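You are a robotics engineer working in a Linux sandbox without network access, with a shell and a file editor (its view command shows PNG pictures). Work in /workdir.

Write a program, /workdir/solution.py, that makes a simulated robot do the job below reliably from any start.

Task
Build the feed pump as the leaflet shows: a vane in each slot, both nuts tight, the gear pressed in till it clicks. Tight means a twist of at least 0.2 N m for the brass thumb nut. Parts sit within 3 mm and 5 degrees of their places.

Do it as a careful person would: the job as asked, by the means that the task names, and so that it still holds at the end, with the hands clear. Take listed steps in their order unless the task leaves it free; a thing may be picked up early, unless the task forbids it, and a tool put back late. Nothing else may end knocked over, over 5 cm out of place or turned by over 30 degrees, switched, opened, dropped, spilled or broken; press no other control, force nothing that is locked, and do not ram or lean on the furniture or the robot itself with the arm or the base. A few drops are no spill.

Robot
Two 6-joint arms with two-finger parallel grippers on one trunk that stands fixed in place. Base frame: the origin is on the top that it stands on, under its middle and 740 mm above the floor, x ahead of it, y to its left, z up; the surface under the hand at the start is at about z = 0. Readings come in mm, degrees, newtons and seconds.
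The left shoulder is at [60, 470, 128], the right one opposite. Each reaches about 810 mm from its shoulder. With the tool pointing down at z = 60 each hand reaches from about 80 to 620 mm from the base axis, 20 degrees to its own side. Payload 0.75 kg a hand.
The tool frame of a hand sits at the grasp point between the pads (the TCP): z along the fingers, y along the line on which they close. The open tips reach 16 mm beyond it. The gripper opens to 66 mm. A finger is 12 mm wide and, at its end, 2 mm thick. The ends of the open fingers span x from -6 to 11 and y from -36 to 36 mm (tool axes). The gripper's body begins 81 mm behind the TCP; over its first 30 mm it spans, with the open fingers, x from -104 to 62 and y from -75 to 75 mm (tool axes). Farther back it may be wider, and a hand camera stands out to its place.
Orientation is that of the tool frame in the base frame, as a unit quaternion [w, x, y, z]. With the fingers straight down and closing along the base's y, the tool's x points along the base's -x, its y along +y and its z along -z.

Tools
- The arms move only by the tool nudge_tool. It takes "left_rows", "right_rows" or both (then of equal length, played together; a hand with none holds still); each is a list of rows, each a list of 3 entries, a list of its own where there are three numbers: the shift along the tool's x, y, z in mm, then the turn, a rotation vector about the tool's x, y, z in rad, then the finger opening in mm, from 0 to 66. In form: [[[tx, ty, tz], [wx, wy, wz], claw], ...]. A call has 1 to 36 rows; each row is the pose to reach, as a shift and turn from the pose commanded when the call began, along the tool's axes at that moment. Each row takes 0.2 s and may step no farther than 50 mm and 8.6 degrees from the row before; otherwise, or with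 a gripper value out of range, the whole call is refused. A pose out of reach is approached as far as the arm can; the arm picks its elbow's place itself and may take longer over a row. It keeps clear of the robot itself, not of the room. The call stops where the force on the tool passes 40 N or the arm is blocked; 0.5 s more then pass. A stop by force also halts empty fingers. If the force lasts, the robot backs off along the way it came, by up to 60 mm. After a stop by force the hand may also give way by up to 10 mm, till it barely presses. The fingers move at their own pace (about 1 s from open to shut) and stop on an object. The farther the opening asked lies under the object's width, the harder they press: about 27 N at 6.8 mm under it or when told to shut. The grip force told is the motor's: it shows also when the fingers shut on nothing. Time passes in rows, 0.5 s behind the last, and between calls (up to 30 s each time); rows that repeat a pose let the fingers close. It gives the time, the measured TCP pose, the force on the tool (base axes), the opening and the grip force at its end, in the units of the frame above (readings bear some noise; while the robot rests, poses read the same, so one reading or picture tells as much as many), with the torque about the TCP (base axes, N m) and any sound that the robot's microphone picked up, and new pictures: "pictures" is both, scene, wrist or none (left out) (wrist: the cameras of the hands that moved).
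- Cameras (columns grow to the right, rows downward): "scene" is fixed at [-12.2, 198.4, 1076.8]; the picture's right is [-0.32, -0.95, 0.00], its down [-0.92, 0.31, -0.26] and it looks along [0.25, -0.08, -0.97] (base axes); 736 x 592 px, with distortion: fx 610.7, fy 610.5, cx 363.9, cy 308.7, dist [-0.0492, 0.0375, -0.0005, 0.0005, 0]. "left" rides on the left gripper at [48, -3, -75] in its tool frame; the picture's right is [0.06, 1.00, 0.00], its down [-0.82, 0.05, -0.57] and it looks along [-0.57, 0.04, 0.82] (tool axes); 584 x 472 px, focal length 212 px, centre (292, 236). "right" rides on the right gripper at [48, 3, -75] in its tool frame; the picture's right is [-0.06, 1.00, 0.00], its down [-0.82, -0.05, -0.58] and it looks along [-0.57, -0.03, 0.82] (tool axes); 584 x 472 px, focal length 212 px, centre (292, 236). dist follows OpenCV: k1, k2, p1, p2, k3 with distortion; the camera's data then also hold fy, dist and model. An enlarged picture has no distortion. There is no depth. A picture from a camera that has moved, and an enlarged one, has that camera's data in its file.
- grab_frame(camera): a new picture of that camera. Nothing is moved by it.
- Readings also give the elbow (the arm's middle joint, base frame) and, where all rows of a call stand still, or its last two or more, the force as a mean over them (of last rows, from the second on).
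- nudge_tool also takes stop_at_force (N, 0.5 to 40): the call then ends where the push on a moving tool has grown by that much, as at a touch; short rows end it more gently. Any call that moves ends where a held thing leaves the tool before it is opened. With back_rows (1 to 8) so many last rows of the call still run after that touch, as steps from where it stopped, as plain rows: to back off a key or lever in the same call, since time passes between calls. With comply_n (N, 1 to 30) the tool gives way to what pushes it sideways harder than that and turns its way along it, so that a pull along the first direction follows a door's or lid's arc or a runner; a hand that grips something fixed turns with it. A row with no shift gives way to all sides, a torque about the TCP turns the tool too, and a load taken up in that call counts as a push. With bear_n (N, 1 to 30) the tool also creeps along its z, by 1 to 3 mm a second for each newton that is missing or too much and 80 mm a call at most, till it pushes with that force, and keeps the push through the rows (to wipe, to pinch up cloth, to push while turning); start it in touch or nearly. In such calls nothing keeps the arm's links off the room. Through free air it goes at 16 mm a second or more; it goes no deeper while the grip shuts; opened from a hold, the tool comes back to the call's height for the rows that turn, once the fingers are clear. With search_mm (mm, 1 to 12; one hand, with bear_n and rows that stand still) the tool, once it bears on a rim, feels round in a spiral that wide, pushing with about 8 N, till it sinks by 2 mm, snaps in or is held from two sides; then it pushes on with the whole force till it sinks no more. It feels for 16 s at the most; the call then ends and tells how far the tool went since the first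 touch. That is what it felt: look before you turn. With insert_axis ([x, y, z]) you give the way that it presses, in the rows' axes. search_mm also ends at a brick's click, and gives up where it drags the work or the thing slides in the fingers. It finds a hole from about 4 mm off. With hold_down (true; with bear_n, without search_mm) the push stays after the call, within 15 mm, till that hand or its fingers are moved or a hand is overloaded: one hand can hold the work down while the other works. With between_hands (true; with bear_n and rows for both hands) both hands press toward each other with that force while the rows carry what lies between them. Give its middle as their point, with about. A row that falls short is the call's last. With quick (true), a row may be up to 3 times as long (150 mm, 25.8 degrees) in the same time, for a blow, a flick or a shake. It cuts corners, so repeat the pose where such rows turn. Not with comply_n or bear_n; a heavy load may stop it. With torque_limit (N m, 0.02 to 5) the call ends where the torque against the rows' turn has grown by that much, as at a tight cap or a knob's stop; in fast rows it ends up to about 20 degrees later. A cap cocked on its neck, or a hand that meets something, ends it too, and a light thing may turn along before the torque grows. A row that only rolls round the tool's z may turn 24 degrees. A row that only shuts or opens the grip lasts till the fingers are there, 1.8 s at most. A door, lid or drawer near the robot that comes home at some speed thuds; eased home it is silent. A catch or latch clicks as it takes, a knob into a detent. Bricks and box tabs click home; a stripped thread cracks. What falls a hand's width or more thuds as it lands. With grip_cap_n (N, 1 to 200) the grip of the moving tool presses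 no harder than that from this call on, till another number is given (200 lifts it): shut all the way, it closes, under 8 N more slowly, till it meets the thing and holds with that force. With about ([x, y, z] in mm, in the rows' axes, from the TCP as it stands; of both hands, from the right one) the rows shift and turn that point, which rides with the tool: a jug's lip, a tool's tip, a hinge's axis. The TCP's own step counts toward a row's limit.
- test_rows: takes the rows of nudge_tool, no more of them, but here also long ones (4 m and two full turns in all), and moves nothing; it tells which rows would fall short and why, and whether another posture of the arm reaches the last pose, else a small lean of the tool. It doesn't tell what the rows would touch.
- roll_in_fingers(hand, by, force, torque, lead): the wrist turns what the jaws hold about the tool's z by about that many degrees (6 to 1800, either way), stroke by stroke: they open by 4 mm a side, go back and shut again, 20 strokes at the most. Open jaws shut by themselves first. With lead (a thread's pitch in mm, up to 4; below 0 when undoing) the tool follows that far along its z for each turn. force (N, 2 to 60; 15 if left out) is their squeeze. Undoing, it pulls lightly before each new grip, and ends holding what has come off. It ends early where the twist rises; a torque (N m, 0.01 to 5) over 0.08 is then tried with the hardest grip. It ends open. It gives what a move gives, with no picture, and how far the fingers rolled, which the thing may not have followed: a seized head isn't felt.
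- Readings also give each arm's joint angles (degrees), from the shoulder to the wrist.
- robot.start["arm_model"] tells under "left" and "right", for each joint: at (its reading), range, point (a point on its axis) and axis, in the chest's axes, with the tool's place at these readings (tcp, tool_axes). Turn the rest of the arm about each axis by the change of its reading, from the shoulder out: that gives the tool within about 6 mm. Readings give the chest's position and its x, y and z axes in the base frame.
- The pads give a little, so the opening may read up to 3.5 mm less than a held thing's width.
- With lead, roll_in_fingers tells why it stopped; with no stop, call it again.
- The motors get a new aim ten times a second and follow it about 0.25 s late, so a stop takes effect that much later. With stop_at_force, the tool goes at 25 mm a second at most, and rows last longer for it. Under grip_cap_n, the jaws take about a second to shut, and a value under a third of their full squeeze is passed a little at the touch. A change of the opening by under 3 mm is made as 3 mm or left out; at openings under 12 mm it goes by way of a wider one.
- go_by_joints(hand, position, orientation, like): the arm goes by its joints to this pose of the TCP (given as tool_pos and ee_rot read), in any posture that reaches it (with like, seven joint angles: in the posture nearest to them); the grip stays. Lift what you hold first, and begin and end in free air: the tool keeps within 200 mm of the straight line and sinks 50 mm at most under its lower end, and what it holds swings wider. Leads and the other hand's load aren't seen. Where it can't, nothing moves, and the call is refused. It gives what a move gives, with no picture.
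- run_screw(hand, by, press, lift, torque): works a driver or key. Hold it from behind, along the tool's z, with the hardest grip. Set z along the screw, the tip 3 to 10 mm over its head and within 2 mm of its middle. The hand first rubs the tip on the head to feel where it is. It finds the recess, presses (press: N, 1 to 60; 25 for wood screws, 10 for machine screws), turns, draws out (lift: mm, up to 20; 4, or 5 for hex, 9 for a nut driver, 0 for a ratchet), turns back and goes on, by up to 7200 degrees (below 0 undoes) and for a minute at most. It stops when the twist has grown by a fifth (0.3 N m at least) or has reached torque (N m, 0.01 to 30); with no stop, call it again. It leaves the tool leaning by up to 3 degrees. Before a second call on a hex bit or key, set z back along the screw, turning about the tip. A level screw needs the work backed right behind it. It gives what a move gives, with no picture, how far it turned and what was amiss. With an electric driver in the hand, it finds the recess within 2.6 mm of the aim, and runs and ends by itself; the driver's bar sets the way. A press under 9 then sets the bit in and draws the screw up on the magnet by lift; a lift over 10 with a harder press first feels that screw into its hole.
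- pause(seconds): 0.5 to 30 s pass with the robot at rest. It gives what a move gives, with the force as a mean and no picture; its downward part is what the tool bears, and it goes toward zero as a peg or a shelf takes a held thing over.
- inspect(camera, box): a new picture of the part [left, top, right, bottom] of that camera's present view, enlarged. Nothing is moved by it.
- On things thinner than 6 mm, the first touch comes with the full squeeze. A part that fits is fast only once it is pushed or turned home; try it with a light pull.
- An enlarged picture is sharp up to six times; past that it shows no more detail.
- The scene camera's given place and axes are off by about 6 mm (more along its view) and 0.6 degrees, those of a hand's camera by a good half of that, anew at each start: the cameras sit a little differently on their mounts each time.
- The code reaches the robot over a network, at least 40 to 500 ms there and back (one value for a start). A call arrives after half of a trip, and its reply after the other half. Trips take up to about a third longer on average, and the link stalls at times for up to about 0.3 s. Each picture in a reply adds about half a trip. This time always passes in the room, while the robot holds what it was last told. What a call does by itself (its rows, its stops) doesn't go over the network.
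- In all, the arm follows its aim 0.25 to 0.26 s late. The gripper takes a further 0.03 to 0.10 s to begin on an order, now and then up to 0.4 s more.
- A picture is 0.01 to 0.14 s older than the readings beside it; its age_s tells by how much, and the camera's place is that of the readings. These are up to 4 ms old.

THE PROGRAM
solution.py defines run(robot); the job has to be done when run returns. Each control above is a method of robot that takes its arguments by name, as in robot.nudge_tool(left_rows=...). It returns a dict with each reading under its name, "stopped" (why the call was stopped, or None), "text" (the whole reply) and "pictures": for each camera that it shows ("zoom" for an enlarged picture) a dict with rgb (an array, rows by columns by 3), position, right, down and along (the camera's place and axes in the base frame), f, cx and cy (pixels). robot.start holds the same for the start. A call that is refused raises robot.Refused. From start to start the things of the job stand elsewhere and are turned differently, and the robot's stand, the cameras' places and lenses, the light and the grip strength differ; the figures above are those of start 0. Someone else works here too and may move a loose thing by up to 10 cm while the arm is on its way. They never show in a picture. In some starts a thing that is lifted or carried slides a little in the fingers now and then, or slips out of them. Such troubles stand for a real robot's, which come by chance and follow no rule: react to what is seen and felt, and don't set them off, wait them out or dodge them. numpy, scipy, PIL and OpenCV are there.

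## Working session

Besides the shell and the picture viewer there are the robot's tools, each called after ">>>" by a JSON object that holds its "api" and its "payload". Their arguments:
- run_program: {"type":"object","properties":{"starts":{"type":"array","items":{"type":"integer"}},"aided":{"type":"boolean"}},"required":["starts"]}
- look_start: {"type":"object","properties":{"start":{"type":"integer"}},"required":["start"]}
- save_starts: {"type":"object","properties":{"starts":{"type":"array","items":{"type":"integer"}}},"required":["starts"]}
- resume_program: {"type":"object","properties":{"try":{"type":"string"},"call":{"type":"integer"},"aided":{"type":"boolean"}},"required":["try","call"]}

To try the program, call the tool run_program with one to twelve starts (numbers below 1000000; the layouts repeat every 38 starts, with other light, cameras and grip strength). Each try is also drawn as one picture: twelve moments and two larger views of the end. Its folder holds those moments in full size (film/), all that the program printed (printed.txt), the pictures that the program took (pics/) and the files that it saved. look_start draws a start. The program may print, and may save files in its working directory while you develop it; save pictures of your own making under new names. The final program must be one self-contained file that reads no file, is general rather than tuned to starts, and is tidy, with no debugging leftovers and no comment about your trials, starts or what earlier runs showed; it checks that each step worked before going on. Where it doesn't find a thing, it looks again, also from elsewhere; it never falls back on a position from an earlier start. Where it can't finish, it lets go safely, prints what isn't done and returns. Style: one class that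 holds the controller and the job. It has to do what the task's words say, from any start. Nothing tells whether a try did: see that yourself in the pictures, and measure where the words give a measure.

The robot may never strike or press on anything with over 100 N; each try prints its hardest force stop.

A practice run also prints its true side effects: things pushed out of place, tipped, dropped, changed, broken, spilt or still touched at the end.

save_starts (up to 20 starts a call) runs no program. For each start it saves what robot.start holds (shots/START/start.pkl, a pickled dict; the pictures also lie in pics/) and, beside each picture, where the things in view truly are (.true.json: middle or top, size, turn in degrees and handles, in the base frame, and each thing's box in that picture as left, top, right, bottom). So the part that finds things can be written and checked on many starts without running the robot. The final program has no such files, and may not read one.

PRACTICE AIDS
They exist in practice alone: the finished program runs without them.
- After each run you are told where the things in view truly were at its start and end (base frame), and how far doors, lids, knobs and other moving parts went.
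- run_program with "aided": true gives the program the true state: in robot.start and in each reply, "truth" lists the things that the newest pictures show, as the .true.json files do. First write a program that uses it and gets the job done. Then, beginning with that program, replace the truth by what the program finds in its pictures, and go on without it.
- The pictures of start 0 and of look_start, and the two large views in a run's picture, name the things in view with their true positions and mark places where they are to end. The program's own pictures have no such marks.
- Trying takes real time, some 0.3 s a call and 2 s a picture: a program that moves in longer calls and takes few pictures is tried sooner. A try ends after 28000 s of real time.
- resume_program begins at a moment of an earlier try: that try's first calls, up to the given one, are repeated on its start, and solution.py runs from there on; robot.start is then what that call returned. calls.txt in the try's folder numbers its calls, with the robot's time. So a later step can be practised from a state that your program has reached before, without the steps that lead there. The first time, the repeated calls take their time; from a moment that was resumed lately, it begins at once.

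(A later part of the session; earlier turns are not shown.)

```bash
cd /workdir && sed -n 1010,1480p pump.py
```

```text
        self.state[thing.slot] = *T[:3, 3], heading(T)
        self.spread[thing.slot], self.spread[:, thing.slot] = 0, 0
        self.spread[thing.slot, thing.slot] = np.square([error, error, height_error, turn_error])

    def forget(self, thing, last_seen=None):
        thing.last_seen = self.place_of(thing)[:3, 3] if last_seen is None else last_seen
        thing.found, thing.fast, thing.base = False, False, None

    def unsettle(self, thing, error, turn_error):
        """Allows for a shift of the thing that has not been seen."""
        self.spread[thing.slot, thing.slot] += np.square([error, error, 0, turn_error])

    def place_of(self, thing):
        T = upright(*self.state[thing.slot]) @ thing.form.rest
        return T if thing.base is None else self.place_of(thing.base) @ T

    def fade_local_error(self, arm, keep=None):
        if keep is None:
            keep = np.exp(-np.sum(((arm.joints - arm.looked_from) / (.5, .5, .5, .5, .5, 1.5)) ** 2) - .002)
        local, arm.looked_from = arm.slot[15:], arm.joints
        self.state[local] *= keep
        self.spread[local] *= keep
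        self.spread[:, local] *= keep
        self.spread[local, local] += (1 - keep ** 2) * LOCAL_ERRORS ** 2

    def sighting_slopes(self, arm, thing):
        """How the unknowns shift the pose at which this arm's camera sees a thing."""
        (T, jacobian), place = self.true_chain(arm, arm.joints), self.place_of(thing)[:3, 3]
        slopes = np.zeros((6, len(self.state)))
        slopes[:, arm.slot] = -lever(place - T[:3, 3]) @ np.c_[jacobian, jacobian * (arm.joints - EASY_POSTURE),
                                                               np.eye(6)[:, :3], np.eye(6)]
        frame = np.eye(4)
        for link in filter(None, (thing.base, thing)):
            origin = carry(frame, self.state[link.slot[:3]])
            slopes[:, link.slot] = (lever(place - origin) @ np.kron(np.eye(2), frame[:3, :3]))[:, [0, 1, 2, 5]]
            frame = self.place_of(link)
        return slopes

    def absorb(self, arm, thing, fit):
        """Learns from a sighting, unless it is too far from what was expected."""
        T, slopes = self.place_of(thing), self.sighting_slopes(arm, thing)
        to_foot = lever(-T[:3, 2] * thing.form.edges[:, 2].max())
        in_depth = np.r_[T[:3, 3] - (self.tool(arm) @ arm.mount)[:3, 3], 0, 0, 0] * EDGE_ERROR / thing.form.size
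        expected = (slopes @ self.spread @ slopes.T + 4 * fit.spread + to_foot * FIT_ERRORS ** 2 @ to_foot.T
                    + np.outer(in_depth, in_depth))
        surprise = difference(T, fit.pose)
        if surprise @ np.linalg.solve(expected, surprise) > 40:
            return False
        gain = self.spread @ slopes.T @ np.linalg.inv(expected)
        self.state += gain @ surprise
        self.spread -= gain @ expected @ gain.T
        return True

    # ------------------------------------------------------------ looking

    def box_round(self, arm, points):
        """The part of the hand camera's picture that shows these points."""
        whole = Record(camera=self.tool(arm) @ arm.mount, f=arm.focal, centre=PICTURE_SIZE / 2)
        pixels = np.clip(project(whole, points)[0], 0, PICTURE_SIZE)
        size = np.clip((np.ptp(pixels, axis=0) / PICTURE_SIZE).max(), 1 / 6, 1) * PICTURE_SIZE
        corner = np.clip((pixels.min(0) + pixels.max(0) - size) / 2, 0, PICTURE_SIZE - size)
        return np.rint(np.r_[corner, corner + size]).astype(int).tolist()

    def photograph(self, arm, points=None):
        """A view from the hand's camera, enlarged to show these points or all that lies before the fingers."""
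        box = SURVEY_BOX if points is None else self.box_round(arm, points)
        picture = self.robot.inspect(camera=arm.hand, box=box)['pictures']['zoom']
        view = make_view(picture, self.tool(arm) @ arm.mount)
        view.table_redness = np.median(arm.table_redness)
        for side in (-1, 1):
            corners = project(view, carry(self.tool(arm), finger_corners(self.width(arm), side)))[0]
            ends = [corners[k] + 40 * (corners[k] - corners[near]) for k, near in ((4, 3), (0, 1))]
            wedge = np.rint(np.vstack([corners, ends])).astype(np.int32)
            cv2.fillPoly(view.free, [wedge], 0)
            cv2.polylines(view.free, [wedge], True, 0, int(4 + view.f / 80))
        return view

    def standing(self):
        """The things whose place is known and that no hand holds."""
        return [thing for thing in self.things if thing.found and (thing.base or thing).found
                and all(thing is not arm.held for arm in self.arms)]

    def occluders(self, arm, but=None):
        solids = [(self.place_of(thing), thing.form) for thing in self.standing() if thing is not but]
        if arm.held is not None and arm.held is not but:
            solids.append((self.tool(arm) @ arm.grip, arm.held.form))
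        return solids

    def calibrate_camera(self, arm):
        """Finds the camera's place on the hand from the open fingers' edges."""
        edges = []
        for side in (-1, 1):
            corners = finger_corners(self.width(arm), side)
            edges += [line(a, b, .7) for a, b in zip(corners, corners[1:])]
        fingers, T = shape(0, edges, []), self.tool(arm)
        view = self.photograph(arm, carry(T, [(14, -52, 14), (14, 52, 14), (-16, -48, -24), (-16, 48, -24)]))
        view.free[:] = 1
        points = fingers.edges[::3, :3]
        outward = np.cross(fingers.edges[::3, 3:], points - arm.mount[:3, 3]) * -np.sign(points[:, 1:2])
        outward /= np.linalg.norm(outward, axis=1)[:, None]
        shifts = np.mgrid[-9:10, -9:10, -10:11].reshape(3, -1).T
        light, dark = (sample(view.tone.mean(2), project(view, carry(T, points + shifts[:, None] + gap * outward))[0])
                       for gap in (.8, -.8))
        start = T @ pose(shifts[np.clip(light - dark, -1, 2).mean(1).argmax()])
        turning = lever(-T[:3, :3] @ arm.mount[:3, 3])
        spread = turning @ np.diag(np.r_[3., 3, 3, np.full(3, .5 * DEG)] ** 2) @ turning.T
        fit = fit_shape(view, fingers, start, spread, (2, 1, .5))
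        if fit.score > .7:
            arm.mount = inverse(fit.pose) @ view.camera
        return fit.score > .7

    def doubts(self, arm, thing):
        """The spread of the pose at which a thing will be seen, and how far aside it may be."""
        slopes = self.sighting_slopes(arm, thing)
        spread = slopes @ self.spread @ slopes.T + np.diag((ASKEW_ERRORS / 3 if thing.form.askew else FIT_ERRORS) ** 2)
        return spread, 3.5 * np.sqrt(max(spread[0, 0], spread[1, 1]))

    def sight(self, arm, thing, score=.45):
        """Looks at a thing where it is expected; false if it isn't there. Its top plate also tells of the block."""
        self.fade_local_error(arm)
        view = self.photograph(arm, surroundings(thing.form, self.place_of(thing), 4 + self.doubts(arm, thing)[1]))
        plates = [part for part in self.things if part.base is thing and part.fast and part.form.size > 50]
        return any([self.measure(arm, part, view, score) for part in plates[-1:] + [thing]])

    def measure(self, arm, thing, view, score=.45):
        """Fits a thing to a view from where the arm is now, and learns from that."""
        (spread, doubt), T = self.doubts(arm, thing), self.place_of(thing)
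        view.camera, view.occluders = self.tool(arm) @ arm.mount, self.occluders(arm, thing)
        starts = [T]
        if doubt > 3:
            foot, step = T @ inverse(thing.form.rest), 4 * DEG
            swing = int(min(3 * np.sqrt(spread[5, 5]), thing.form.period / 2) / step)
            matches = match_shape(view, thing.form, foot[:3, 3], (doubt, doubt), heading(foot) + step * np.arange(
                -swing, swing + 1), .2 + thing.form.size / 70, 1 + 2 * (doubt > 8))
            starts += [start for _, start in matches]
        reaches = (6, 3, 1.5, .8) if doubt > 20 else (3, 1.5, .8) if doubt > 6 else (1.5, .8)
        fit = best_fit(view, thing.form, starts, 4 * spread, reaches)
        if thing.kind == 'vane' and thing.base is None:
            fit.score *= min(1, red_overlap(view, thing.form, fit.pose) / .7)
        if fit.score <= score or fit.seen <= .12:
            return False
        if thing.form.askew:
            self.lay_askew(thing, thing.form, fit.pose)
        return self.absorb(arm, thing, fit)

    def lay_askew(self, thing, form, T):
        """Gives a part the tilt of this pose; its place is left to the sighting that follows."""
        thing.form = tipped(form, T[:3, :3], askew=True)
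        self.put(thing, T, 80, 20 * DEG, 80)

    def sight_held(self, arm, errors=SLIDE_ERRORS, slides=SLIDES):
        """Measures how the held thing sits in the fingers, where it may slide down or pitch; false if it can't."""
        T, form, small = self.tool(arm), arm.held.form, arm.held.kind == 'vane'
        view = self.photograph(arm, surroundings(form, T @ arm.grasped, 10))
        axes, red = np.kron(np.eye(2), T[:3, :3]), red_parts(view)

        def guess(pitch, slide):
            pitched = pose(PADS, rotation((0, pitch, 0))) @ pose(-PADS) @ arm.grasped
            looseness = 3 if (slide or pitch) and not small else 1
            start, spread = raised(T @ pitched, -slide), axes * (looseness * errors) ** 2 @ axes.T
            fit = fit_shape(view, form, start, spread, (2.5, 1.2, .5) if looseness > 1 else (1.5, .8, .5))
            step, inside = difference(start, fit.pose), silhouette(view, form, fit.pose) & (view.free > 0)
            cover = min(1, red[inside].mean() / .9) if small and inside.any() else 1
            return fit.score * cover - .01 * step @ np.linalg.solve(spread, step) - .04 * (slide > 0), fit.pose

        for pitches, needed in (([0], .35), (PITCHES, .48)):
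            merit, seen = max((guess(*shift) for shift in product(pitches, slides)), key=lambda option: option[0])
            if merit > needed:
                arm.grip = inverse(T) @ seen
                return True
        return False

    # ------------------------------------------------------------ finding the parts

    def missing(self):
        return [thing for thing in self.things if not thing.found]

    def lookouts(self, shift):
        """Poses from which the hands' cameras together see the whole table."""
        return [(arm, self.polar_pose(arm, (around + 10 * shift) * DEG, distance, 290, (lean + 5 * shift) * DEG))
                for arm in self.arms for distance, lean, directions in LOOKOUTS[arm.hand] for around in directions]

    def lookouts_over(self, place, shift):
        stations = []
        for arm in sorted(self.arms, key=lambda arm: self.bearing(arm, place)[1]):
            around, distance = self.bearing(arm, place)
            reach = np.clip(distance, 200, 430)
            if distance < 650:
                lean = np.arctan2(distance - reach, 300)
                stations.append((arm, self.polar_pose(arm, around + shift * 90 / reach, reach, 290, lean)))
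        return stations

    def reach_lookout(self, arm, station):
        """Takes the hand to a lookout; false if it can't get there."""
        return (self.solve_loosely(arm, station) is not None and self.crowding(station, hand_points(OPEN)) < 5
                and self.attempt(self.travel, arm, station))

    def survey(self):
        """Looks over the whole table, to find the parts and to chart what else is there."""
        for shift in (0, 1, -1):
            for arm, station in self.lookouts(shift):
                if (self.missing() or not shift) and self.reach_lookout(arm, station):
                    arm.knows_camera = arm.knows_camera or self.calibrate_camera(arm)
                    self.views.append(self.scan(arm, False))
        self.chart()

    def search(self, thing):
        """Looks for a part where it was last, then all over the table. Failing that, it doubts the lookalikes."""
        near = np.zeros(3) if thing.last_seen is None else thing.last_seen
        if self.block.found and np.linalg.norm((near - self.place_of(self.block)[:3, 3])[:2]) < 70:
            self.search_seats(thing)
        for shift, around in ((0, []), (1, disc(0, 0, 150)[::3]), (-1, disc(0, 0, 290)[::2])):
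            places = [] if thing.last_seen is None else [near[:2], *(near[:2] + step for step in around)]
            stations = sorted(self.lookouts(shift), key=lambda station: np.linalg.norm(station[1][:3, 3] - near))
            for arm, station in self.lookouts_over(near, shift) * bool(places) + stations:
                if not thing.found and self.reach_lookout(arm, station):
                    self.scan(arm, True)
            for place in places:
                for arm, station in self.lookouts_over(place, shift):
                    if not thing.found and self.reach_lookout(arm, station):
                        self.scan_askew(arm, thing, *place)
            if thing.found:
                return
            for other in self.standing():
                if other.base is None and any({other.kind, thing.kind} <= set(kinds) for kinds in LOOKALIKES):
                    self.forget(other)
        raise LookupError(f'the {thing.kind} is nowhere to be seen')

    def scan(self, arm, fallen_too):
        """Enters the missing parts that lie before the hand. The large ones calibrate it and come first."""
        self.fade_local_error(arm)
        view = self.photograph(arm)
        view.arm, view.joints = arm, arm.joints
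        read_table(view)
        if view.bare.any():
            arm.table_redness.append(np.median(redness(view)[view.bare]))
        for thing in self.standing():
            if thing.base is None and thing.form.size > 20 and in_sight(
                    view, carry(self.place_of(thing), thing.form.corners)).mean() > .8:
                self.measure(arm, thing, view)
                view.camera = self.tool(arm) @ arm.mount
        view.occluders, tried = [], []
        for large in (True, False):
            kinds = {thing.kind for thing in self.missing() if (SHAPES[thing.kind].size > 20) == large}
            for find in self.find_parts(arm, view, self.forms_of(sorted(kinds), fallen_too), tried):
                fit = self.identify(arm, find, fallen_too)
                if fit is not None and self.enter(arm, fit):
                    tried.append(find.mask)
            view.camera = self.tool(arm) @ arm.mount
        return view

    def scan_askew(self, arm, thing, x, y):
        """Looks round a place for a lost part at any height and tilt."""
        self.sight(arm, self.block)
        view = self.photograph(arm, np.array([(*corner, z) for corner in disc(x, y, 125) for z in (0, 80)]))
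        view.occluders, fits = self.occluders(arm), []
        for twin in self.standing():
            if twin.kind == thing.kind:
                view.free[silhouette(view, twin.form, self.place_of(twin), 2)] = 0
        for kind, form in self.forms_of([thing.kind], True):
            cell = .6 + form.size / 40
            for z in range(0, 85, 14):
                for _, T in match_shape(view, form, np.array([x, y, z]), (85, 85), all_yaws(form, cell), cell, 2):
                    fit = self.fit_part_to(view, kind, form, T, np.diag(ASKEW_ERRORS ** 2), (4, 2, 1))
                    middle = carry(fit.pose, form.corners.mean(0))
                    if compelling(fit) and middle[2] > 0 and self.gaps(middle[None], self.block)[0] > 0:
                        fits.append(fit)
        if fits:
            best = max(fits, key=lambda fit: likelihood(fit) + fit.weakest / 2)
            self.lay_askew(thing, best.form, best.pose)
            thing.found = self.absorb(arm, thing, best)

    @staticmethod
    def fit_part_to(view, kind, form, start, spread, reaches):
        fit = best_fit(view, form, [start], spread, reaches)
        fit.kind, fit.form = kind, form
        if kind == 'vane':
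            fit.score *= min(1, red_overlap(view, form, fit.pose) / .8)
        if kind == 'block':
            fit.core += red_in_front(view, fit.pose) / 2
        return fit

    @staticmethod
    def forms_of(kinds, fallen_too):
        """The (kind, shape) pairs that parts of these kinds may show."""
        return [(kind, form) for kind in kinds
                for form in [SHAPES[kind], *FALLEN.get(kind, []) * (fallen_too or kind == 'vane')]]

    def unknown_spread(self, arm):
        """How far a part that is seen for the first time may be from a level pose on the table."""
        jacobian, slopes = self.true_chain(arm, arm.joints)[1], np.zeros((6, len(self.state)))
        slopes[:, arm.slot] = np.c_[jacobian, jacobian * (arm.joints - EASY_POSTURE), np.eye(6)[:, :3], np.eye(6)]
        tilt = np.sqrt(np.diag(slopes[3:5] @ self.spread @ slopes[3:5].T).max()) + 1 * DEG
        return np.diag(np.r_[np.full(3, 2 + 150 * tilt), tilt, tilt, 8 * DEG] ** 2)

    def find_parts(self, arm, view, forms, known):
        """Fits of these shapes to what is new in the view, the most telling first."""
        taken = np.zeros_like(view.bare)
        for mask in known + [silhouette(view, thing.form, self.place_of(thing), 3) for thing in self.standing()]:
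            taken |= mask
        clutter = (~view.bare & ~taken & (view.free > 0)).astype(np.uint8)
        clutter = cv2.morphologyEx(clutter, cv2.MORPH_OPEN, np.ones((3, 3), np.uint8)) > 0
        spread, fits, finds = self.unknown_spread(arm), [], []
        for kind, form in forms if clutter[::4, ::4].any() else ():
            starts = proposals(view, kind, form, REST_TOP * (kind == 'plate'), clutter)
            fits += filter(None, (recognise(view, kind, form, start, spread) for start in starts))
        for fit in sorted(fits, key=telling, reverse=True):
            fit.mask, fit.local = silhouette(view, fit.form, fit.pose), inverse(view.camera) @ fit.pose
            if taken[fit.mask].mean() < .5:
                finds.append(fit)
                taken |= fit.mask
        return finds

    def identify(self, arm, find, fallen_too):
        """Tells from an enlarged picture which part a find is and how it lies; None if it is no part."""
        seen, spread = self.tool(arm) @ arm.mount @ find.local, self.unknown_spread(arm)
        view, fits = self.photograph(arm, surroundings(find.form, seen, 10)), []
        middle = project(view, carry(seen @ inverse(find.form.rest), (0, 0, find.form.top)))[0]
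        for kind, form in self.forms_of(next(kinds for kinds in LOOKALIKES if find.kind in kinds), fallen_too):
            if form.size > 50:
                yaws = BOTH_WAYS[BOTH_WAYS < form.period]
                starts = [seen @ upright(z=find.form.top - form.top, yaw=yaw) for yaw in yaws]
                fits += [self.fit_part_to(view, kind, form, T, spread, (5, 2.5, 1.2, .8)) for T in starts]
            else:
                cell, centre = .2 + form.size / 45, cast(view, middle, form.top)[0] * (1, 1, 0)
                count = 3 if kind == 'vane' else 1
                matches = match_shape(view, form, centre, (13, 13), all_yaws(form, cell), cell, count)
                fits += [self.fit_part_to(view, kind, form, T, spread, (1.5, .7)) for _, T in matches]
        best = max(fits, key=likelihood)
        whole = in_sight(view, surroundings(best.form, best.pose, 4, central(best.form.edges))).all()
        return best if convincing(best) and whole else None

    def enter(self, arm, fit):
        """Takes a fit for a known part that is seen again, or else for a missing one."""
        foot = fit.pose @ inverse(fit.form.rest)
        for thing in self.standing():
            apart = np.linalg.norm(self.place_of(thing)[:2, 3] - fit.pose[:2, 3])
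            if thing.form is fit.form and thing.base is None and apart < 45:
                turn = self.state[thing.slot[3]] - heading(foot)
                turn -= wrapped(turn, fit.form.period) if fit.form.period else 0
                spin = pose(foot[:3, 3]) @ upright(yaw=turn) @ pose(-foot[:3, 3])
                if self.absorb(arm, thing, Record(pose=spin @ fit.pose, spread=fit.spread)):
                    return True
            if gap_to(thing.form, self.place_of(thing), carry(fit.pose, fit.form.corners.mean(0))) < 3:
                return False
        lost = [thing for thing in self.missing() if thing.kind == fit.kind]
        if not lost:
            return False
        thing, toppled = lost[0], fit.form is not SHAPES[fit.kind] and fit.kind != 'vane'
        if toppled and self.gaps(carry(fit.pose, [(0, 0, MIDDLES[fit.kind])]) * (1, 1, 0))[1] < 3:
            # Among other things it is either a false find or does not lie on the table itself.
            if fit.score + fit.weakest > 1.1:
                self.scan_askew(arm, thing, *fit.pose[:2, 3])
            return thing.found
        on_rest = thing.kind == 'plate' and thing.last_seen is None
        height, doubt = (REST_TOP / 2, 5) if thing.kind == 'plate' and not on_rest else (REST_TOP * on_rest, .2)
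        thing.form = fit.form
        self.put(thing, upright(*foot[:2, 3], height, heading(foot)) @ fit.form.rest, 80, 20 * DEG, doubt)
        thing.found = self.absorb(arm, thing, fit)
        return thing.found

    # ------------------------------------------------------------ room to move in

    def chart(self):
        """Maps where the survey saw neither bare table nor a part; what is wide and far off is the leaflet."""
        clutter = np.ones(MAP.shape[:2], bool)
        for view in self.views:
            view.camera, empty = self.true_chain(view.arm, view.joints)[0] @ view.arm.mount, view.bare.copy()
            for thing in self.standing():
                if thing is not self.block:
                    empty |= silhouette(view, thing.form, self.place_of(thing), 7) & (view.free > 0)
            clutter &= lay_flat(view, empty.astype(np.uint8), MAP) == 0
        core = (distance_map(~clutter) > 65) & (MAP[..., 0] > 400)
        labels = cv2.connectedComponents(core.astype(np.uint8))[1]
        tall = clutter & (distance_map(np.isin(labels, labels[:, -1]) & core) < 80)
        for plate in [thing for thing in self.standing() if thing.kind == 'plate']:
            clutter |= (np.abs(carry(inverse(self.place_of(plate)), MAP)[..., :2]) < (40, 24)).all(-1)
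        self.room = Record(clutter=distance_map(clutter), tall=distance_map(tall))
        self.views = []

    def gaps(self, points, but=None):
        """How far points are from the things that are certain to be there, and from the clutter."""
        x, y, z = np.moveaxis(points, -1, 0)
        solid = [np.maximum(np.hypot(x - px, y - py) - radius, z - top) for px, py, radius, top in POSTS]
        for thing in self.standing():
            T = self.place_of(thing)
            if thing is not but and np.hypot(x - T[0, 3], y - T[1, 3]).min() < thing.form.size + 70:
                solid.append(gap_to(thing.form, T, points))
        if self.room is None:
            return np.min(solid, axis=0), np.full(x.shape, np.inf)
        cells = (points[..., :2] - MAP[0, 0, :2]).reshape(1, -1, 2) / MAP_CELL
        back = np.reshape(z, (1, -1, 1)) * (LEAFLET_SLOPE / MAP_CELL, 0)
        solid.append(np.maximum(sample(self.room.tall, cells - back).reshape(x.shape), z - LEAFLET_TOP))
        return np.min(solid, axis=0), np.maximum(sample(self.room.clutter, cells).reshape(x.shape), z - CLUTTER_TOP)

    def crowding(self, T, outline, but=None):
        """By how much a hand with this outline and pose falls short of the room that it should have."""
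        points, room = carry(T, outline[:, :3]), outline[:, 3]
        solid, clutter = self.gaps(points, but)
        low = np.where(room > 10, 4, -1) - points[:, 2]
        lacks = [(room - solid, 1), (-solid, 8), (room - clutter, .5), (-4 - clutter, 3), (low, 3)]
        return sum(weight * max(0, lack.max()) for lack, weight in lacks)

    def outline(self, arm):
        """The outline of a hand with what it holds."""
        points = hand_points(self.width(arm))
        if arm.held is None:
            return points
        return np.vstack([points, np.insert(carry(arm.grip, arm.held.form.corners), 3, 5, axis=1)])

    def crowding_along(self, arm, stations):
        outline = self.outline(arm) + (0, 0, 0, 5)
        between = [a + (b - a) * share for a, b in zip(stations, stations[1:]) for share in np.arange(.05, 1, .1)]
        return max(self.crowding(self.true_chain(arm, joints)[0], outline) for joints in between)

    # ------------------------------------------------------------ planning a move

    def pose_cost(self, arm, T, opening, thing, rise, care=.3):
        """What speaks against a pose of the hand from which it must also be able to rise.

        A stretched arm trembles, which counts as much as the move needs `care`. So do a nearly straight wrist
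        and failures in a like pose.
        """
        key = (arm.hand, round(opening), rise, care, *T[:3, 3].round(), *T[:3, :3].round(2).ravel())
        if key not in self.costs:
            (around, distance), (mast_around, mast_distance) = self.bearing(arm, T[:3, 3]), self.bearing(arm, (0, 0))
            joints = self.solve(arm, T) if distance < 720 else None
            if joints is None or self.solve(arm, backed_off(T, rise), joints) is None:
                self.costs[key] = np.inf
            else:
                lean, stretch = np.arccos(np.clip(-T[2, 2], -1, 1)) / DEG, max(0, 60 - joints[2] / DEG)
                past_mast = min(distance - mast_distance, 130 - mast_distance * abs(around - mast_around))
                failures = sum((np.abs(difference(T, failed)) < LIKE_POSE).all() for failed in arm.failures)
                self.costs[key] = (self.crowding(T, hand_points(opening), thing) + lean / 12 + joints[5] ** 2 / 5
                                   + care * stretch + max(0, 27 - abs(joints[4]) / DEG) / 2 + max(0, past_mast)
                                   + 5 * failures ** 2)
        return self.costs[key]

    @staticmethod
    def grasp_poses(kind, T, for_seat):
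        """Poses of the hand on a part that lies at pose T, each with its lean.

        The hand tilts along with a part that is nearly upright, and the lean counts from there.
        """
        handling, tilt = HANDLING[kind], np.arccos(np.clip(T[2, 2], -1, 1))
        if tilt < UPRIGHT or kind not in MIDDLES:
            frame, tips = T @ upright(z=handling.tips), pose((handling.shift, 0, 0) - TIP)
            headings = QUARTERS if kind == 'vane' and not for_seat else handling.grips
            leans = (0, -10, 10, -20, 20, -35, 35)[:5 if for_seat else None]
        else:
            frame, tips = pose(carry(T, (0, 0, MIDDLES[kind]))), pose((0, 0, 4) - TIP)
            sides = QUARTERS if abs(T[2, 2]) < .2 else BOTH_WAYS
            headings = ALL_ROUND if tilt > 165 * DEG else np.arctan2(T[1, 2], T[0, 2]) + sides
            leans = (-41, -38, -28, -14, 0, 14, 28, 38, 46, 49)
        corners = carry(T, SHAPES[kind].corners)
        floor = (-.5 if np.ptp(corners[:, 2]) < 7 else 1.5) + max(0, corners[:, 2].min()) * (handling.tips > 0)
        for yaw in headings:
            for lean in np.array(leans) * DEG:
                tool = frame @ tool_down((0, 0, 0), yaw, lean) @ tips
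                across = carry(inverse(tool), corners)[:, 1]
                tool = tool @ pose((0, (across.min() + across.max()) / 2, 0))
                yield raised(tool, max(0, floor - carry(tool, TIP_CORNERS)[:, 2].min())), lean

    def picks(self, thing, T, for_seat=False):
        """The ways to pick up a part that lies at pose T, the best first; fewer will do to seat it."""
        picks = []
        for tool, lean in self.grasp_poses(thing.kind, T, for_seat):
            grip = inverse(tool) @ T
            width = np.ptp(carry(grip, SHAPES[thing.kind].corners)[:, 1])
            slant = lean - upright_lean(grip)
            for arm in self.arms:
```

```bash
cd /workdir && sed -n 1480,1994p pump.py
```

```text
            for arm in self.arms:
                cost, opening = min((self.pose_cost(arm, tool, opening, thing, 25) + extra, opening) for opening, extra
                                    in ((min(width + 16, OPEN), 0), (min(width + 8, OPEN), 1.5)))
                if cost < np.inf:
                    cost += 1.5 * max(0, cost - 10)
                    picks.append(Record(cost=cost, arm=arm, grip=grip, width=width, opening=opening, lean=lean,
                                        slant=wrapped(slant, np.pi if thing.kind == 'vane' else 2 * np.pi)))
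        return sorted(picks, key=lambda pick: pick.cost)

    @staticmethod
    def release_height(kind, grip):
        """How far above its seat a part is let go, so that the fingertips stay off what is there."""
        handling, tips = HANDLING[kind], carry(inverse(grip), TIP_CORNERS)[:, 2].min()
        return max(handling.landing, handling.floor + .8 - handling.seat - tips)

    def seat_cost(self, thing, pick, seat):
        handling, low = HANDLING[thing.kind], self.release_height(thing.kind, pick.grip)
        T = raised(seat, low) @ inverse(pick.grip)
        cost = self.pose_cost(pick.arm, T, pick.width + handling.release, thing, round(handling.entry + 12 - low), 1.3)
        return cost + .3 * max(0, pick.lean / DEG) * (thing.kind == 'vane')

    def nut_grasp(self, nut, yaw):
        """The hand round a nut on its stud, low enough to follow it all the way down."""
        point = carry(self.place_of(self.block), (*self.state[nut.slot[:2]], HANDLING['nut'].seat + 4.5))
        return tool_down(point, yaw) @ pose((0, 0, -TIP[2]))

    def turning_cost(self, arm, nut, yaw):
        return max(self.pose_cost(arm, self.nut_grasp(nut, yaw - turn), 36, nut, 25, .5)
                   for turn in np.linspace(0, STROKE, 13))

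    def direct_plan(self, thing, T, seats):
        """The best way to take an upright part from pose T straight to one of its seats, or None."""
        plans = [Record(cost=pick.cost + self.seat_cost(thing, pick, self.place_of(anchor) @ seat), pick=pick,
                        anchor=anchor, seat=seat, spot=None)
                 for pick in self.picks(thing, T, True) for anchor, seat in seats]
        return min((plan for plan in plans if plan.cost < np.inf), key=lambda plan: plan.cost, default=None)

    def free_spots(self, thing, arm, wanted):
        """Places within the arm's reach to set a part down, with up to `wanted` mm of room round them."""
        grid, block = MAP[::4, ::4].reshape(-1, 3), self.place_of(self.block)[:3, 3]
        room = np.min([self.gaps(grid + (0, 0, z), thing) for z in (4, 33)], axis=(0, 1))
        reach = {other.hand: np.linalg.norm(grid[:, :2] - other.points[0, :2], axis=1) for other in self.arms}
        nearest = min(self.bearing(other, block)[1] for other in self.arms)
        builder = np.min([reach[other.hand] for other in self.arms
                          if self.bearing(other, block)[1] <= max(nearest, 500)], axis=0)
        apart = np.linalg.norm(grid - block, axis=1)
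        merit = np.minimum(room, wanted) - .03 * apart - .3 * np.maximum(130 - apart, 0)
        merit -= .4 * sum(np.maximum(np.abs(distance - 380) - 130, 0) for distance in (reach[arm.hand], builder))
        usable = (room > SHAPES[thing.kind].size + 8) & (grid[:, 0] > 20) & (self.block.found | (apart > 230))
        spots = []
        while usable.any() and len(spots) < 8:
            spots.append(grid[np.where(usable, merit, -np.inf).argmax()])
            usable &= np.linalg.norm(grid - spots[-1], axis=1) > 35
        return spots

    def set_downs(self, thing, pick, turn, spot):
        """Costs and poses for setting a part down at a spot after tilting the hand by `turn`, the best first."""
        options = []
        for yaw in ALL_ROUND:
            T = tool_down((0, 0, 0), yaw, pick.lean + turn) @ pick.grip
            points = carry(T, SHAPES[thing.kind].corners)
            T = pose(spot - np.r_[points.mean(0)[:2], points[:, 2].min()]) @ T
            options.append((self.pose_cost(pick.arm, T @ inverse(pick.grip), pick.width + 10, thing, 25), T))
        return sorted((option for option in options if option[0] < np.inf), key=lambda option: option[0])

    @staticmethod
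    def rightings(pick):
        """The tilts of the hand that stand the part up or, if it is upside down, lay it on its side.

        There are none for a part that is held by its ends.
        """
        turns = [-pick.slant] if abs(pick.slant) < 100 * DEG else [np.pi / 2, -np.pi / 2]
        return [turn for turn in turns if -44.5 * DEG < pick.lean + turn < 52.5 * DEG and abs(pick.grip[1, 2]) < .5]

    def cost_from(self, thing, T, seats):
        """What it will cost to go on with a part that lies at pose T."""
        if abs(T[2, 2]) > .96 and (T[2, 2] > 0 or thing.kind == 'vane'):
            plan = self.direct_plan(thing, upright(*T[:2, 3], 0, heading(T)), seats)
            return 25 if plan is None else plan.cost
        return 25 + min([pick.cost for pick in self.picks(thing, T) if self.rightings(pick)] + [50])

    def detour_plan(self, thing, seats):
        """The best way to move a part to where, and how, it can be taken further, or None."""
        T, plans = self.place_of(thing), []
        picks, toppled = self.picks(thing, T), T[2, 2] < np.cos(UPRIGHT)
        for arm in self.arms:
            own = [pick for pick in picks if pick.arm is arm]
            moves = [(pick, turn) for pick in own for turn in self.rightings(pick)][:4] if toppled else []
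            moves += [(pick, 0) for pick in own[:4 if thing.form.size < 50 else 10]]
            for spot in self.free_spots(thing, arm, 110 if toppled else thing.form.size + 45) if moves else ():
                options = [(pick.cost + cost + 15 * (toppled and not turn), pick, place) for pick, turn in moves
                           for cost, place in self.set_downs(thing, pick, turn, spot)[:3]]
                options.sort(key=lambda option: option[0])
                for cost, pick, place in options[:3 if thing.form.period else 1]:
                    if cost + 3 < min([plan.cost for plan in plans] + [np.inf]) - 4:
                        plans.append(Record(cost=cost + self.cost_from(thing, place, seats), pick=pick, spot=place))
        return min(plans, key=lambda plan: plan.cost, default=None)

    def plan(self, things, seats):
        """The best next move for any of these like parts: to a seat if possible, else to a better place."""
        self.costs = {}
        plans = [(self.direct_plan(thing, self.place_of(thing), seats), thing)
                 for thing in things if thing.form.edges is SHAPES[thing.kind].edges
                 and thing.form.rest[2, 2] > np.cos(UPRIGHT)]
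        options = [(plan.cost, plan, thing) for plan, thing in plans if plan]
        if min([option[0] for option in options] + [np.inf]) > 13:
            plans = [(self.detour_plan(thing, seats), thing) for thing in things]
            options += [(plan.cost + 6 + 8 * thing.moves, plan, thing) for plan, thing in plans if plan]
        if not options:
            for thing in things:
                self.forget(thing)
            raise Trouble(f'there is no way to take the {things[0].kind}')
        return min(options, key=lambda option: option[0])[1:]

    # ------------------------------------------------------------ handling

    def confirm(self, arm, thing):
        """Sights a thing, or gives it up for lost."""
        if not self.sight(arm, thing, .55):
            self.unsettle(thing, 4, 8 * DEG)
            if not self.sight(arm, thing):
                self.forget(thing)
                raise Trouble(f'the {thing.kind} is not where it was')

    def look_at_block(self, arm, height, roll):
        """Takes the empty hand over the block; false if there is no room for that."""
        place = self.place_of(self.block)[:3, 3]
        around, distance = self.bearing(arm, place)
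        for back in (0, 40, 80):
            T = self.polar_pose(arm, around, distance - back, height) @ upright(yaw=roll)
            if self.solve_loosely(arm, T) is not None and self.crowding(T, hand_points(OPEN)) < 1:
                self.travel(arm, T)
                return True
        return False

    def study_block(self, arm):
        """Views from several sides calibrate the arm where it is to build."""
        if self.look_at_block(arm, 185, 0):
            self.confirm(arm, self.block)
        for roll in (-110, 0, 110):
            if self.look_at_block(arm, 128, roll * DEG):
                self.sight(arm, self.block)
        arm.knows_block = True

    def pick(self, thing, pick):
        """Takes a part. Till the fingers hold it, the grasp counts among those that failed."""
        arm = pick.arm

        def grasp(height=0):
            return backed_off(self.place_of(thing) @ inverse(pick.grip), height)

        top, tips = (points[:, 2] for points in (carry(self.place_of(thing), thing.form.corners),
                                                 carry(grasp(), TIP_CORNERS)))
        clear = top.max() + 9 - tips.min()
        self.unsettle(thing, 1.5, 3 * DEG)
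        arm.failures.append(grasp())
        arm.opening = OPEN
        self.travel(arm, grasp(clear + 50))
        self.confirm(arm, thing)
        arm.opening = pick.opening
        self.glide(arm, grasp(clear), 12)
        self.confirm(arm, thing)
        self.settle(arm, grasp(clear), within=(1, 3, 1.5 * DEG))
        if self.lag(arm, grasp(clear)) < 5 and self.lower(arm, grasp(), 7, 2.5):
            self.settle(arm, grasp(), within=(.8, 1, 1.2 * DEG), tries=4, free=False)
        # Fingers that are to go right down to the part's support and stop a little early have most likely met it.
        lag = self.lag(arm, grasp())
        early = lag if abs(tips.min() - top.min()) < 2 and 2 < lag < 7.5 else 0
        if np.linalg.norm(self.miss(arm, grasp(early), TIP)[0][:3]) < 3.5:
            self.set_fingers(arm, 0)
        if abs(self.width(arm) - pick.width + .8) > 2.2:
            self.forget(thing)
            self.set_fingers(arm, pick.opening)
            raise Trouble(f'the fingers did not get hold of the {thing.kind}')
        # The jaws square the part up; only its place along their faces stays as it was.
        offset = difference(pick.grip, inverse(self.tool(arm)) @ raised(self.place_of(thing), early))
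        arm.held, arm.held_width = thing, self.width(arm)
        arm.grip = arm.grasped = displaced(pick.grip, offset * (1, 0, 1, 0, 1, 0))
        self.sight_held(arm, GRASP_ERRORS, [0])
        arm.grasped = arm.grip
        arm.failures.pop()
        self.glide(arm, backed_off(self.tool(arm), 20), 8)

    def let_go(self, arm, margin):
        self.play(arm, [self.aim_for(arm, arm.joints)] * 2)
        arm.held = None
        self.set_fingers(arm, self.width(arm) + margin)

    def withdraw(self, arm):
        """Takes the hand up, and opens it there if it is empty."""
        stations = self.above(arm, arm.joints)
        if stations:
            self.drive(arm, stations, 15)
        if arm.held is None and arm.opening < OPEN:
            self.set_fingers(arm, OPEN)

    def set_down(self, arm, place):
        """Lowers the held part onto the table at this pose; it will be looked for again there."""
        thing = arm.held

        def goal(height):
            points = carry(place, thing.form.corners)
            tips = carry(place @ inverse(arm.grip), TIP_CORNERS)
            return raised(place, height + max(-points[:, 2].min(), -2 - tips[:, 2].min())) @ inverse(arm.grip)

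        self.travel(arm, goal(35))
        self.sight_held(arm)
        self.lower(arm, goal(10), 10, 2)
        self.settle(arm, goal(10), arm.grip[:3, 3], (3, 3, 1 * DEG), 2, False)
        self.lower(arm, goal(-8), 4, 0)
        self.let_go(arm, 12)
        thing.moves += 1
        self.forget(thing, place[:3, 3])
        self.withdraw(arm)

    def set_aside(self, arm):
        """Frees a hand that cannot go on with its part."""
        self.costs, T, thing = {}, self.tool(arm), arm.held
        pick = Record(arm=arm, grip=arm.grip, lean=np.arctan2(-T[2, 0], -T[2, 2]), width=arm.held_width)
        if (T @ arm.grip)[2, 2] > .8:
            pick.lean = upright_lean(arm.grip)
        options = [(cost + rank, place) for rank, spot in enumerate(self.free_spots(thing, arm, thing.form.size + 45))
                   for cost, place in self.set_downs(thing, pick, 0, spot)[:1]]
        if not options:
            raise LookupError(f'there is no place to put the {thing.kind} down')
        self.set_down(arm, min(options, key=lambda option: option[0])[1])

    def dip(self, arm, entry):
        """Lines the held part up over the pose at which it enters, and lowers it a little way in.

        The shoulder alone does that where its arc is steep enough; the other joints then stay put.
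        """
        foot, joints = arm.grip[:3, 3], self.solve(arm, entry, arm.joints)
        if joints is None:
            raise Trouble('the seat is out of reach')
        T, jacobian = self.true_chain(arm, joints)
        rate = (lever(T[:3, :3] @ foot) @ jacobian)[:3, 1]
        swing, slope, hover = np.eye(6)[1] / rate[2], rate[:2] / rate[2], raised(entry, 4)
        if np.hypot(*slope) > .25:
            swing, slope = None, (0, 0)
        else:
            hover = self.true_chain(arm, joints + 4 * swing)[0]
        self.settle(arm, hover, foot, (.4, 2, .7 * DEG), free=False, slope=slope)
        return self.lower(arm, raised(entry, -6), 7, 1.8, swing)

    def check_grip(self, arm):
        """Measures the grip again. A part that has swung round in it is better set down and taken afresh."""
        seen = self.sight_held(arm)
        swung = (inverse(arm.grasped) @ arm.grip)[2, 2] < np.cos(10 * DEG)
        if (swung or not seen) and arm.held.moves < 5:
            raise Trouble(f'the {arm.held.kind} has shifted in the fingers')

    def leeway(self, anchor, seat):
        """The shift from a seat to the middle of the room round it: a slot is longer where the liner is far."""
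        if anchor is self.block:
            return np.zeros(3)
        outward = np.r_[seat[:2, 3], 0] / SLOT_RADIUS
        return outward * SLOT_PLAY * min(1, 1 + upright(yaw=self.state[anchor.slot[3]])[0, :3] @ outward)

    def insert(self, arm, anchor, seat):
        """Lowers the held part into its seat, given on the anchor. Where it meets something it tries afresh."""
        thing, handling = arm.held, HANDLING[arm.held.kind]

        def goal(height, shift=0):
            place = pose(self.leeway(anchor, seat) * (height >= handling.entry)) @ raised(seat, height)
            return self.place_of(anchor) @ place @ inverse(arm.grip) @ pose((shift, 0, 0))

        for shift in (0, 0, .9, -.9, 0, 1.8, -1.8):
            views = [goal(handling.entry + 40) @ pose((0, y, 0)) for y in ((-90, 90) if thing.form.size > 50 else [0])]
            self.travel(arm, min(views, key=lambda T: self.crowding(T, self.outline(arm)) + 1000 * (
                self.solve_loosely(arm, T) is None) + self.bearing(arm, T[:3, 3])[1] / 100))
            self.confirm(arm, self.block)
            self.check_grip(arm)
            self.glide(arm, goal(handling.entry + 13), 15)
            self.check_grip(arm)
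            self.sight(arm, anchor)
            self.glide(arm, goal(handling.entry + 5, shift), 6, free=False)
            self.sight(arm, anchor)
            low = self.release_height(thing.kind, arm.grip)
            if self.dip(arm, goal(handling.entry, shift)) and self.lower(arm, goal(low), 14, 2.5):
                self.let_go(arm, handling.release)
                return
            self.glide(arm, raised(self.tool(arm), 8), 5, free=False)
            for pushed in (anchor, self.block):
                self.unsettle(pushed, .5, 1 * DEG)
        arm.failures.append(goal(low))
        raise Trouble(f'the {thing.kind} does not go in')

    def is_seated(self, arm, thing, score=.45):
        """Whether a part shows in its seat; that is all it needs, unless it is a nut or the gear."""
        if thing.kind == 'vane':
            T = self.place_of(thing)
            view = self.photograph(arm, surroundings(thing.form, T, 25))
            top = carry(T, level_grid((0, 0), (4, 1), thing.form.top, 1))
            seated = sample(red_parts(view).astype(np.uint8), project(view, top)[0]).mean() > .6
        else:
            seated = self.sight(arm, thing, score)
        thing.fast = seated and thing.kind not in ('nut', 'gear')
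        return seated

    def check_seated(self, arm, thing):
        """Looks whether a part is in its seat, if need be from other sides."""
        self.withdraw(arm)
        for roll in (None, 0, 80 * DEG, -80 * DEG):
            if roll is None or self.look_at_block(arm, 135, roll):
                self.sight(arm, self.block)
                if self.is_seated(arm, thing):
                    return
        self.forget(thing)
        raise Trouble(f'the {thing.kind} is not in its seat')

    # ------------------------------------------------------------ the job

    def fitted(self, kind):
        return [thing for thing in self.things if thing.kind == kind and thing.base is not None]

    def seats(self, kind):
        """The empty places for a part, each as the thing to aim by and the pose on that."""
        handling, anchor = HANDLING[kind], self.block
        places = [upright(x, 0, handling.seat) for x in
                  {'rotor': [BORE_X], 'gear': [BORE_X], 'nut': [-STUD_X, STUD_X]}.get(kind, [0])]
        if kind == 'vane':
            anchor, = self.fitted('rotor')
            places = [upright(yaw=yaw) @ upright(SLOT_RADIUS, 0, 20) for yaw in QUARTERS]
        taken = [(inverse(self.place_of(anchor)) @ self.place_of(thing))[:2, 3] for thing in self.fitted(kind)]
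        return [(anchor, place @ upright(yaw=yaw)) for place in places for yaw in handling.headings
                if all(np.linalg.norm(place[:2, 3] - other) > 10 for other in taken)]

    def enter_seat(self, thing, anchor, seat):
        """Notes a part as lying in this seat."""
        seat = inverse(self.place_of(self.block)) @ self.place_of(anchor) @ seat
        thing.base, thing.form, thing.found, thing.turned = self.block, SHAPES[thing.kind], True, 0
        self.put(thing, raised(seat, HANDLING[thing.kind].landing), .5, (3 if thing.kind == 'rotor' else .7) * DEG)

    def search_seats(self, thing):
        """Looks whether a part that was lost over the block has dropped into a seat."""
        last_seen, tried = thing.last_seen, []
        arm = min(self.arms, key=lambda arm: self.bearing(arm, last_seen)[1])
        if self.steps_left()[0][2] == thing.kind and self.look_at_block(arm, 135, 0):
            self.confirm(arm, self.block)
            for anchor, seat in self.seats(thing.kind):
                if not any(np.allclose(seat[:3, 3], place) for place in tried):
                    tried.append(seat[:3, 3])
                    self.enter_seat(thing, anchor, seat)
                    if thing.kind == 'rotor':
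                        self.unsettle(thing, 1, 15 * DEG)
                    if self.is_seated(arm, thing, .6):
                        return
                    self.forget(thing, last_seen)

    def ready(self):
        """Empties and lifts both hands, and makes sure of the block."""
        for arm in self.arms:
            self.withdraw(arm)
            if arm.held is not None:
                self.set_aside(arm)
        if not self.block.found:
            self.search(self.block)

    def fit_part(self, kind):
        """Makes the next move with a part of this kind: into its seat, or to where it can be taken better."""
        alike = next(kinds for kinds in LOOKALIKES if kind in kinds)
        for thing in self.missing():
            if not thing.found and (thing.kind in alike or thing.last_seen is not None):
                self.search(thing)
        loose = [thing for thing in self.standing() if thing.kind == kind and thing.base is None]
        if not loose:
            return
        plan, thing = self.plan(loose, self.seats(kind))
        arm, self.snapped = plan.pick.arm, False
        if plan.spot is None and not arm.knows_block:
            self.study_block(arm)
        self.pick(thing, plan.pick)
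        if plan.spot is not None:
            self.set_down(arm, plan.spot)
            return
        self.insert(arm, plan.anchor, plan.seat)
        self.enter_seat(thing, plan.anchor, plan.seat)
        self.check_seated(arm, thing)

    def best_approach(self, cost):
        """The arm and the heading of its tool with the least cost."""
        self.costs = {}
        arm, yaw = min(((arm, yaw) for arm in self.arms for yaw in ALL_ROUND), key=lambda way: cost(*way))
        if not arm.knows_block:
            self.study_block(arm)
        return arm, yaw

    def wring(self, arm):
        """Turns on in small steps with the hardest grip, and comes back; gives the greatest twist."""
        twists = [self.twist(arm, 0, 0)]
        while len(twists) < 10 and twists[-1] < .32:
            twists.append(self.twist(arm, 0, 4 * DEG))
        self.twist(arm, 36, -4 * DEG * (len(twists) - 1))
        return max(twists)

    def stroke(self, arm, nut):
        """Half a turn with a grip that slips once the nut is home, late ones in small steps; true if it resists."""
        step, turn, resists = STROKE / (1 if nut.turned < 9.5 * STROKE else 9), 0, False
        while turn < STROKE - DEG and not resists:
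            turn, nut.turned = turn + step, nut.turned + step
            resists = self.twist(arm, 22.5, step) > .095
        if self.width(arm) < 23.1:
            raise Trouble('the fingers lost the nut')
        self.twist(arm, 36, -turn)
        return resists

    def run_down(self, arm, nut, grasp):
        """Turns a nut stroke by stroke and wrings it whenever it resists; true if it is tight.

        Where the pads slip, the reading stays under the peak of the twist and each wring gains a little more.
        """
        twists = []
        for _ in range(24):
            self.settle(arm, grasp, (0, 0, TIP[2]), (.8, 1.5, 1.5 * DEG), 4, False)
            if self.stroke(arm, nut) or nut.turned > 14 * STROKE:
                self.settle(arm, grasp, (0, 0, TIP[2]), (.8, 1.5, 1.5 * DEG), 4, False)
                twists.append(self.wring(arm))
                if max(twists) > .3 or sum(twist > .19 for twist in twists) > 4:
                    return True
            if nut.turned > 22 * STROKE:
                self.forget(nut)
                raise Trouble('the nut does not take the thread')
        return False

    def tighten(self, nut):
        arm, yaw = self.best_approach(lambda arm, yaw: self.turning_cost(arm, nut, yaw))
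        self.travel(arm, raised(self.nut_grasp(nut, yaw), 38))
        self.confirm(arm, self.block)
        self.sight(arm, nut)
        grasp, arm.opening, tight = self.nut_grasp(nut, yaw), 38, False
        self.glide(arm, raised(grasp, 22), 8)
        self.settle(arm, raised(grasp, 22), within=(1, 3, 1 * DEG))
        try:
            tight = self.lower(arm, grasp, 7, 2.5) and self.run_down(arm, nut, grasp)
        finally:
            height, doubt = (0, .2) if tight else (HANDLING['nut'].landing / 2, 3)
            self.put(nut, upright(*self.state[nut.slot[:2]], HANDLING['nut'].seat + height), .5, DEG, doubt)
            self.unsettle(self.block, 1, 1 * DEG)
            self.set_fingers(arm, 38)
            arm.failures += [grasp] * (not tight)
        self.check_seated(arm, nut)
        nut.fast = tight

    def press_in(self, gear):
        """Pushes the gear down with the shut fingers, harder and harder till it clicks."""
        def goal(yaw, height=0):
            return tool_down(carry(self.place_of(gear), (0, 0, gear.form.top + height)), yaw) @ pose(-TIP)

        if not self.snapped:
            arm, yaw = self.best_approach(lambda arm, yaw: self.pose_cost(arm, goal(yaw), 0, gear, 30, 1.3))
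            self.travel(arm, goal(yaw, 25))
            self.confirm(arm, self.block)
            self.set_fingers(arm, 0)
            self.glide(arm, goal(yaw, 6), 8)
            self.settle(arm, goal(yaw, 6), within=(1, 2, 1.5 * DEG))
            self.lower(arm, goal(yaw, -6), 6, 0)
            for force in range(10, 35, 4):
                if self.snapped or not self.drive(arm, [arm.joints - force * self.give(arm)[0]], 5, free=False):
                    break
            self.check_seated(arm, gear)
        gear.fast = self.snapped

    def steps_left(self):
        """What remains of the leaflet, in its order: the name of each step, what does it, and to what."""
        steps = []
        for kind in HANDLING:
            fitted, fasten = self.fitted(kind), {'nut': self.tighten, 'gear': self.press_in}.get(kind)
            steps += [(f'fasten the {kind}', fasten, thing) for thing in fitted if fasten and not thing.fast]
            steps += [(f'fit a {kind}', self.fit_part, kind)] * (KIT.count(kind) - len(fitted))
        return steps

    def attempt(self, step, *details):
        """Does a step; false if something went wrong that another attempt may mend."""
        try:
            step(*details)
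        except (Trouble, self.robot.Refused) as trouble:
            print(f'Setback: {trouble}')
            for arm in self.arms:
                arm.in_step = False
            return False
        return True

    def work(self):
        tries = Counter()
        while steps := self.steps_left():
            name, step, part = steps[0]
            tries[name, len(steps)] += 1
            if tries[name, len(steps)] > ATTEMPTS:
                raise LookupError('it went wrong too often')
            if self.attempt(self.ready):
                self.attempt(step, part)

    def finish(self):
        """Leaves the hands empty and clear of the work."""
        for arm in self.arms:
            self.withdraw(arm)
            if arm.held is not None:
                self.set_aside(arm)
        for arm in self.arms:
            self.park(arm)

    def build(self):
        self.note(self.reply)
        try:
            self.survey()
            self.work()
            print('The pump is built.')
        except LookupError as failure:
            print(f'Giving up, as {failure}. Not done: ' + ', '.join(step[0] for step in self.steps_left()))
        any(self.attempt(self.finish) for _ in range(4))


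def run(robot):
    PumpBuilder(robot).build()
```

```bash
cd /workdir && cat dev/build.sh; tail -c 120 src/b_vision.py | cat -A | tail -4; head -3 src/c_arm.py; printf '\n\n' >> src/b_vision.py; bash dev/build.sh; grep -n -B4 -A2 "the controller" pump.py | head -20; grep -n -B3 -E "^# ----|^    # ----" pump.py | grep -v "^--" | head -70; python -m pyflakes pump.py 2>/dev/null; python -m pycodestyle --max-line-length=120 pump.py 2>/dev/null | head
```

```text
#!/bin/bash
cd /workdir; cat src/[a-z]_*.py > pump.py
seen < .6:$
        return None$
    fit.kind, fit.form, fit.around = kind, form, view.bare[around].mean()$
    return fit$
# ---------------------------------------------------------------- the controller

ARM_ERRORS = np.r_[np.array([1.5, 1.5, 1.5, 3, 3, 3]) * DEG, .005, .015, .015, .03, .03, .003, 10, 10, 10]
630-    fit.kind, fit.form, fit.around = kind, form, view.bare[around].mean()
631-    return fit
632-
633-
634:# ---------------------------------------------------------------- the controller
635-
636-ARM_ERRORS = np.r_[np.array([1.5, 1.5, 1.5, 3, 3, 3]) * DEG, .005, .015, .015, .03, .03, .003, 10, 10, 10]
11-JOINTS = [0, 1, 3, 4, 5, 6]
12-
13-
14:# ---------------------------------------------------------------- poses
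96-    return np.arctan2(-grip[0, 2], -grip[2, 2])
97-
98-
99:# ---------------------------------------------------------------- shapes of the parts
313-    return np.array(fingers + body + wrist)
314-
315-
316:# ---------------------------------------------------------------- pictures
631-    return fit
632-
633-
634:# ---------------------------------------------------------------- the controller
687-        self.arms = [self.make_arm(hand) for hand in HANDS]
688-        self.views, self.room, self.costs, self.snapped = [], None, {}, False
689-
690:    # ------------------------------------------------------------ kinematics
770-                return joints
771-        return None
772-
773:    # ------------------------------------------------------------ motion
996-            raise Trouble(self.reply['stopped'])
997-        return self.reply[arm.hand + '_wrist_torque'][2]
998-
999:    # ------------------------------------------------------------ the filter
1062-        self.spread -= gain @ expected @ gain.T
1063-        return True
1064-
1065:    # ------------------------------------------------------------ looking
1181-                return True
1182-        return False
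1183-
1184:    # ------------------------------------------------------------ finding the parts
1370-        thing.found = self.absorb(arm, thing, fit)
1371-        return thing.found
1372-
1373:    # ------------------------------------------------------------ room to move in
1424-        between = [a + (b - a) * share for a, b in zip(stations, stations[1:]) for share in np.arange(.05, 1, .1)]
1425-        return max(self.crowding(self.true_chain(arm, joints)[0], outline) for joints in between)
1426-
1427:    # ------------------------------------------------------------ planning a move
1593-            raise Trouble(f'there is no way to take the {things[0].kind}')
1594-        return min(options, key=lambda option: option[0])[1:]
1595-
1596:    # ------------------------------------------------------------ handling
1790-        self.forget(thing)
1791-        raise Trouble(f'the {thing.kind} is not in its seat')
1792-
1793:    # ------------------------------------------------------------ the job
```

```bash
cd /workdir && grep -n "\.around" pump.py dev/dbg.py; python - <<'E'
import re,collections
s=open('pump.py').read()
attrs=collections.Counter(re.findall(r'\.([a-z_]+)\b',s))
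kw=collections.Counter(re.findall(r'\b([a-z_]+)=',s))
print([a for a,n in attrs.items() if n==1 and a not in kw])
print([k for k in kw if k not in attrs])
E
```

```text
pump.py:630:    fit.kind, fit.form, fit.around = kind, form, view.bare[around].mean()
dev/dbg.py:73:        if forms: s.say('finds',arm.hand[0],draw(view,r,'scan'),[f'{fname(f.kind,f.form)} {f.score:.2f} a{f.around:.2f}' for f in r])
['ascontiguousarray', 'tile', 'percentile', 'remap', 'random', 'default_rng', 'multivariate_normal', 'meshgrid', 'erode', 'add', 'unravel_index', 'circle', 'split', 'log', 'argsort', 'around', 'make_arm', 'transpose', 'iterate', 'leaned', 'partition', 'weight', 'go_by_joints', 'array_split', 'let_slip', 'interp', 'get_in_step', 'eased_path', 'diff', 'argmin', 'repeat', 'other', 'drawn_in', 'crowding_along', 'pad', 'outer', 'box_round', 'inspect', 'mgrid', 'calibrate_camera', 'chart', 'search_seats', 'find_parts', 'identify', 'enter', 'moveaxis', 'grips', 'grasp_poses', 'seat_cost', 'cost_from', 'detour_plan', 'pop', 'leeway', 'dip', 'headings', 'allclose', 'plan', 'stroke', 'wring', 'turning_cost', 'run_down', 'tighten', 'press_in', 'fit_part', 'count', 'ready', 'survey', 'work', 'join', 'finish', 'build']
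['position', 'x', 'y', 'z', 'yaw', 'step', 'endpoint', 'chamfer', 'axis', 'marks', 'margin', 'chosen', 'keepdims', 'nudge', 'key', 'directions', 'scale', 'allowed', 'connectivity', 'fx', 'fy', 'interpolation', 'rcond', 'near', 'senses', 'like', 'orientation', 'pace', 'point', 'within', 'tries', 'slope', 'swing', 'height_error', 'keep', 'box', 'but', 'errors', 'slides', 'reverse', 'care', 'for_seat', 'default', 'height']
```

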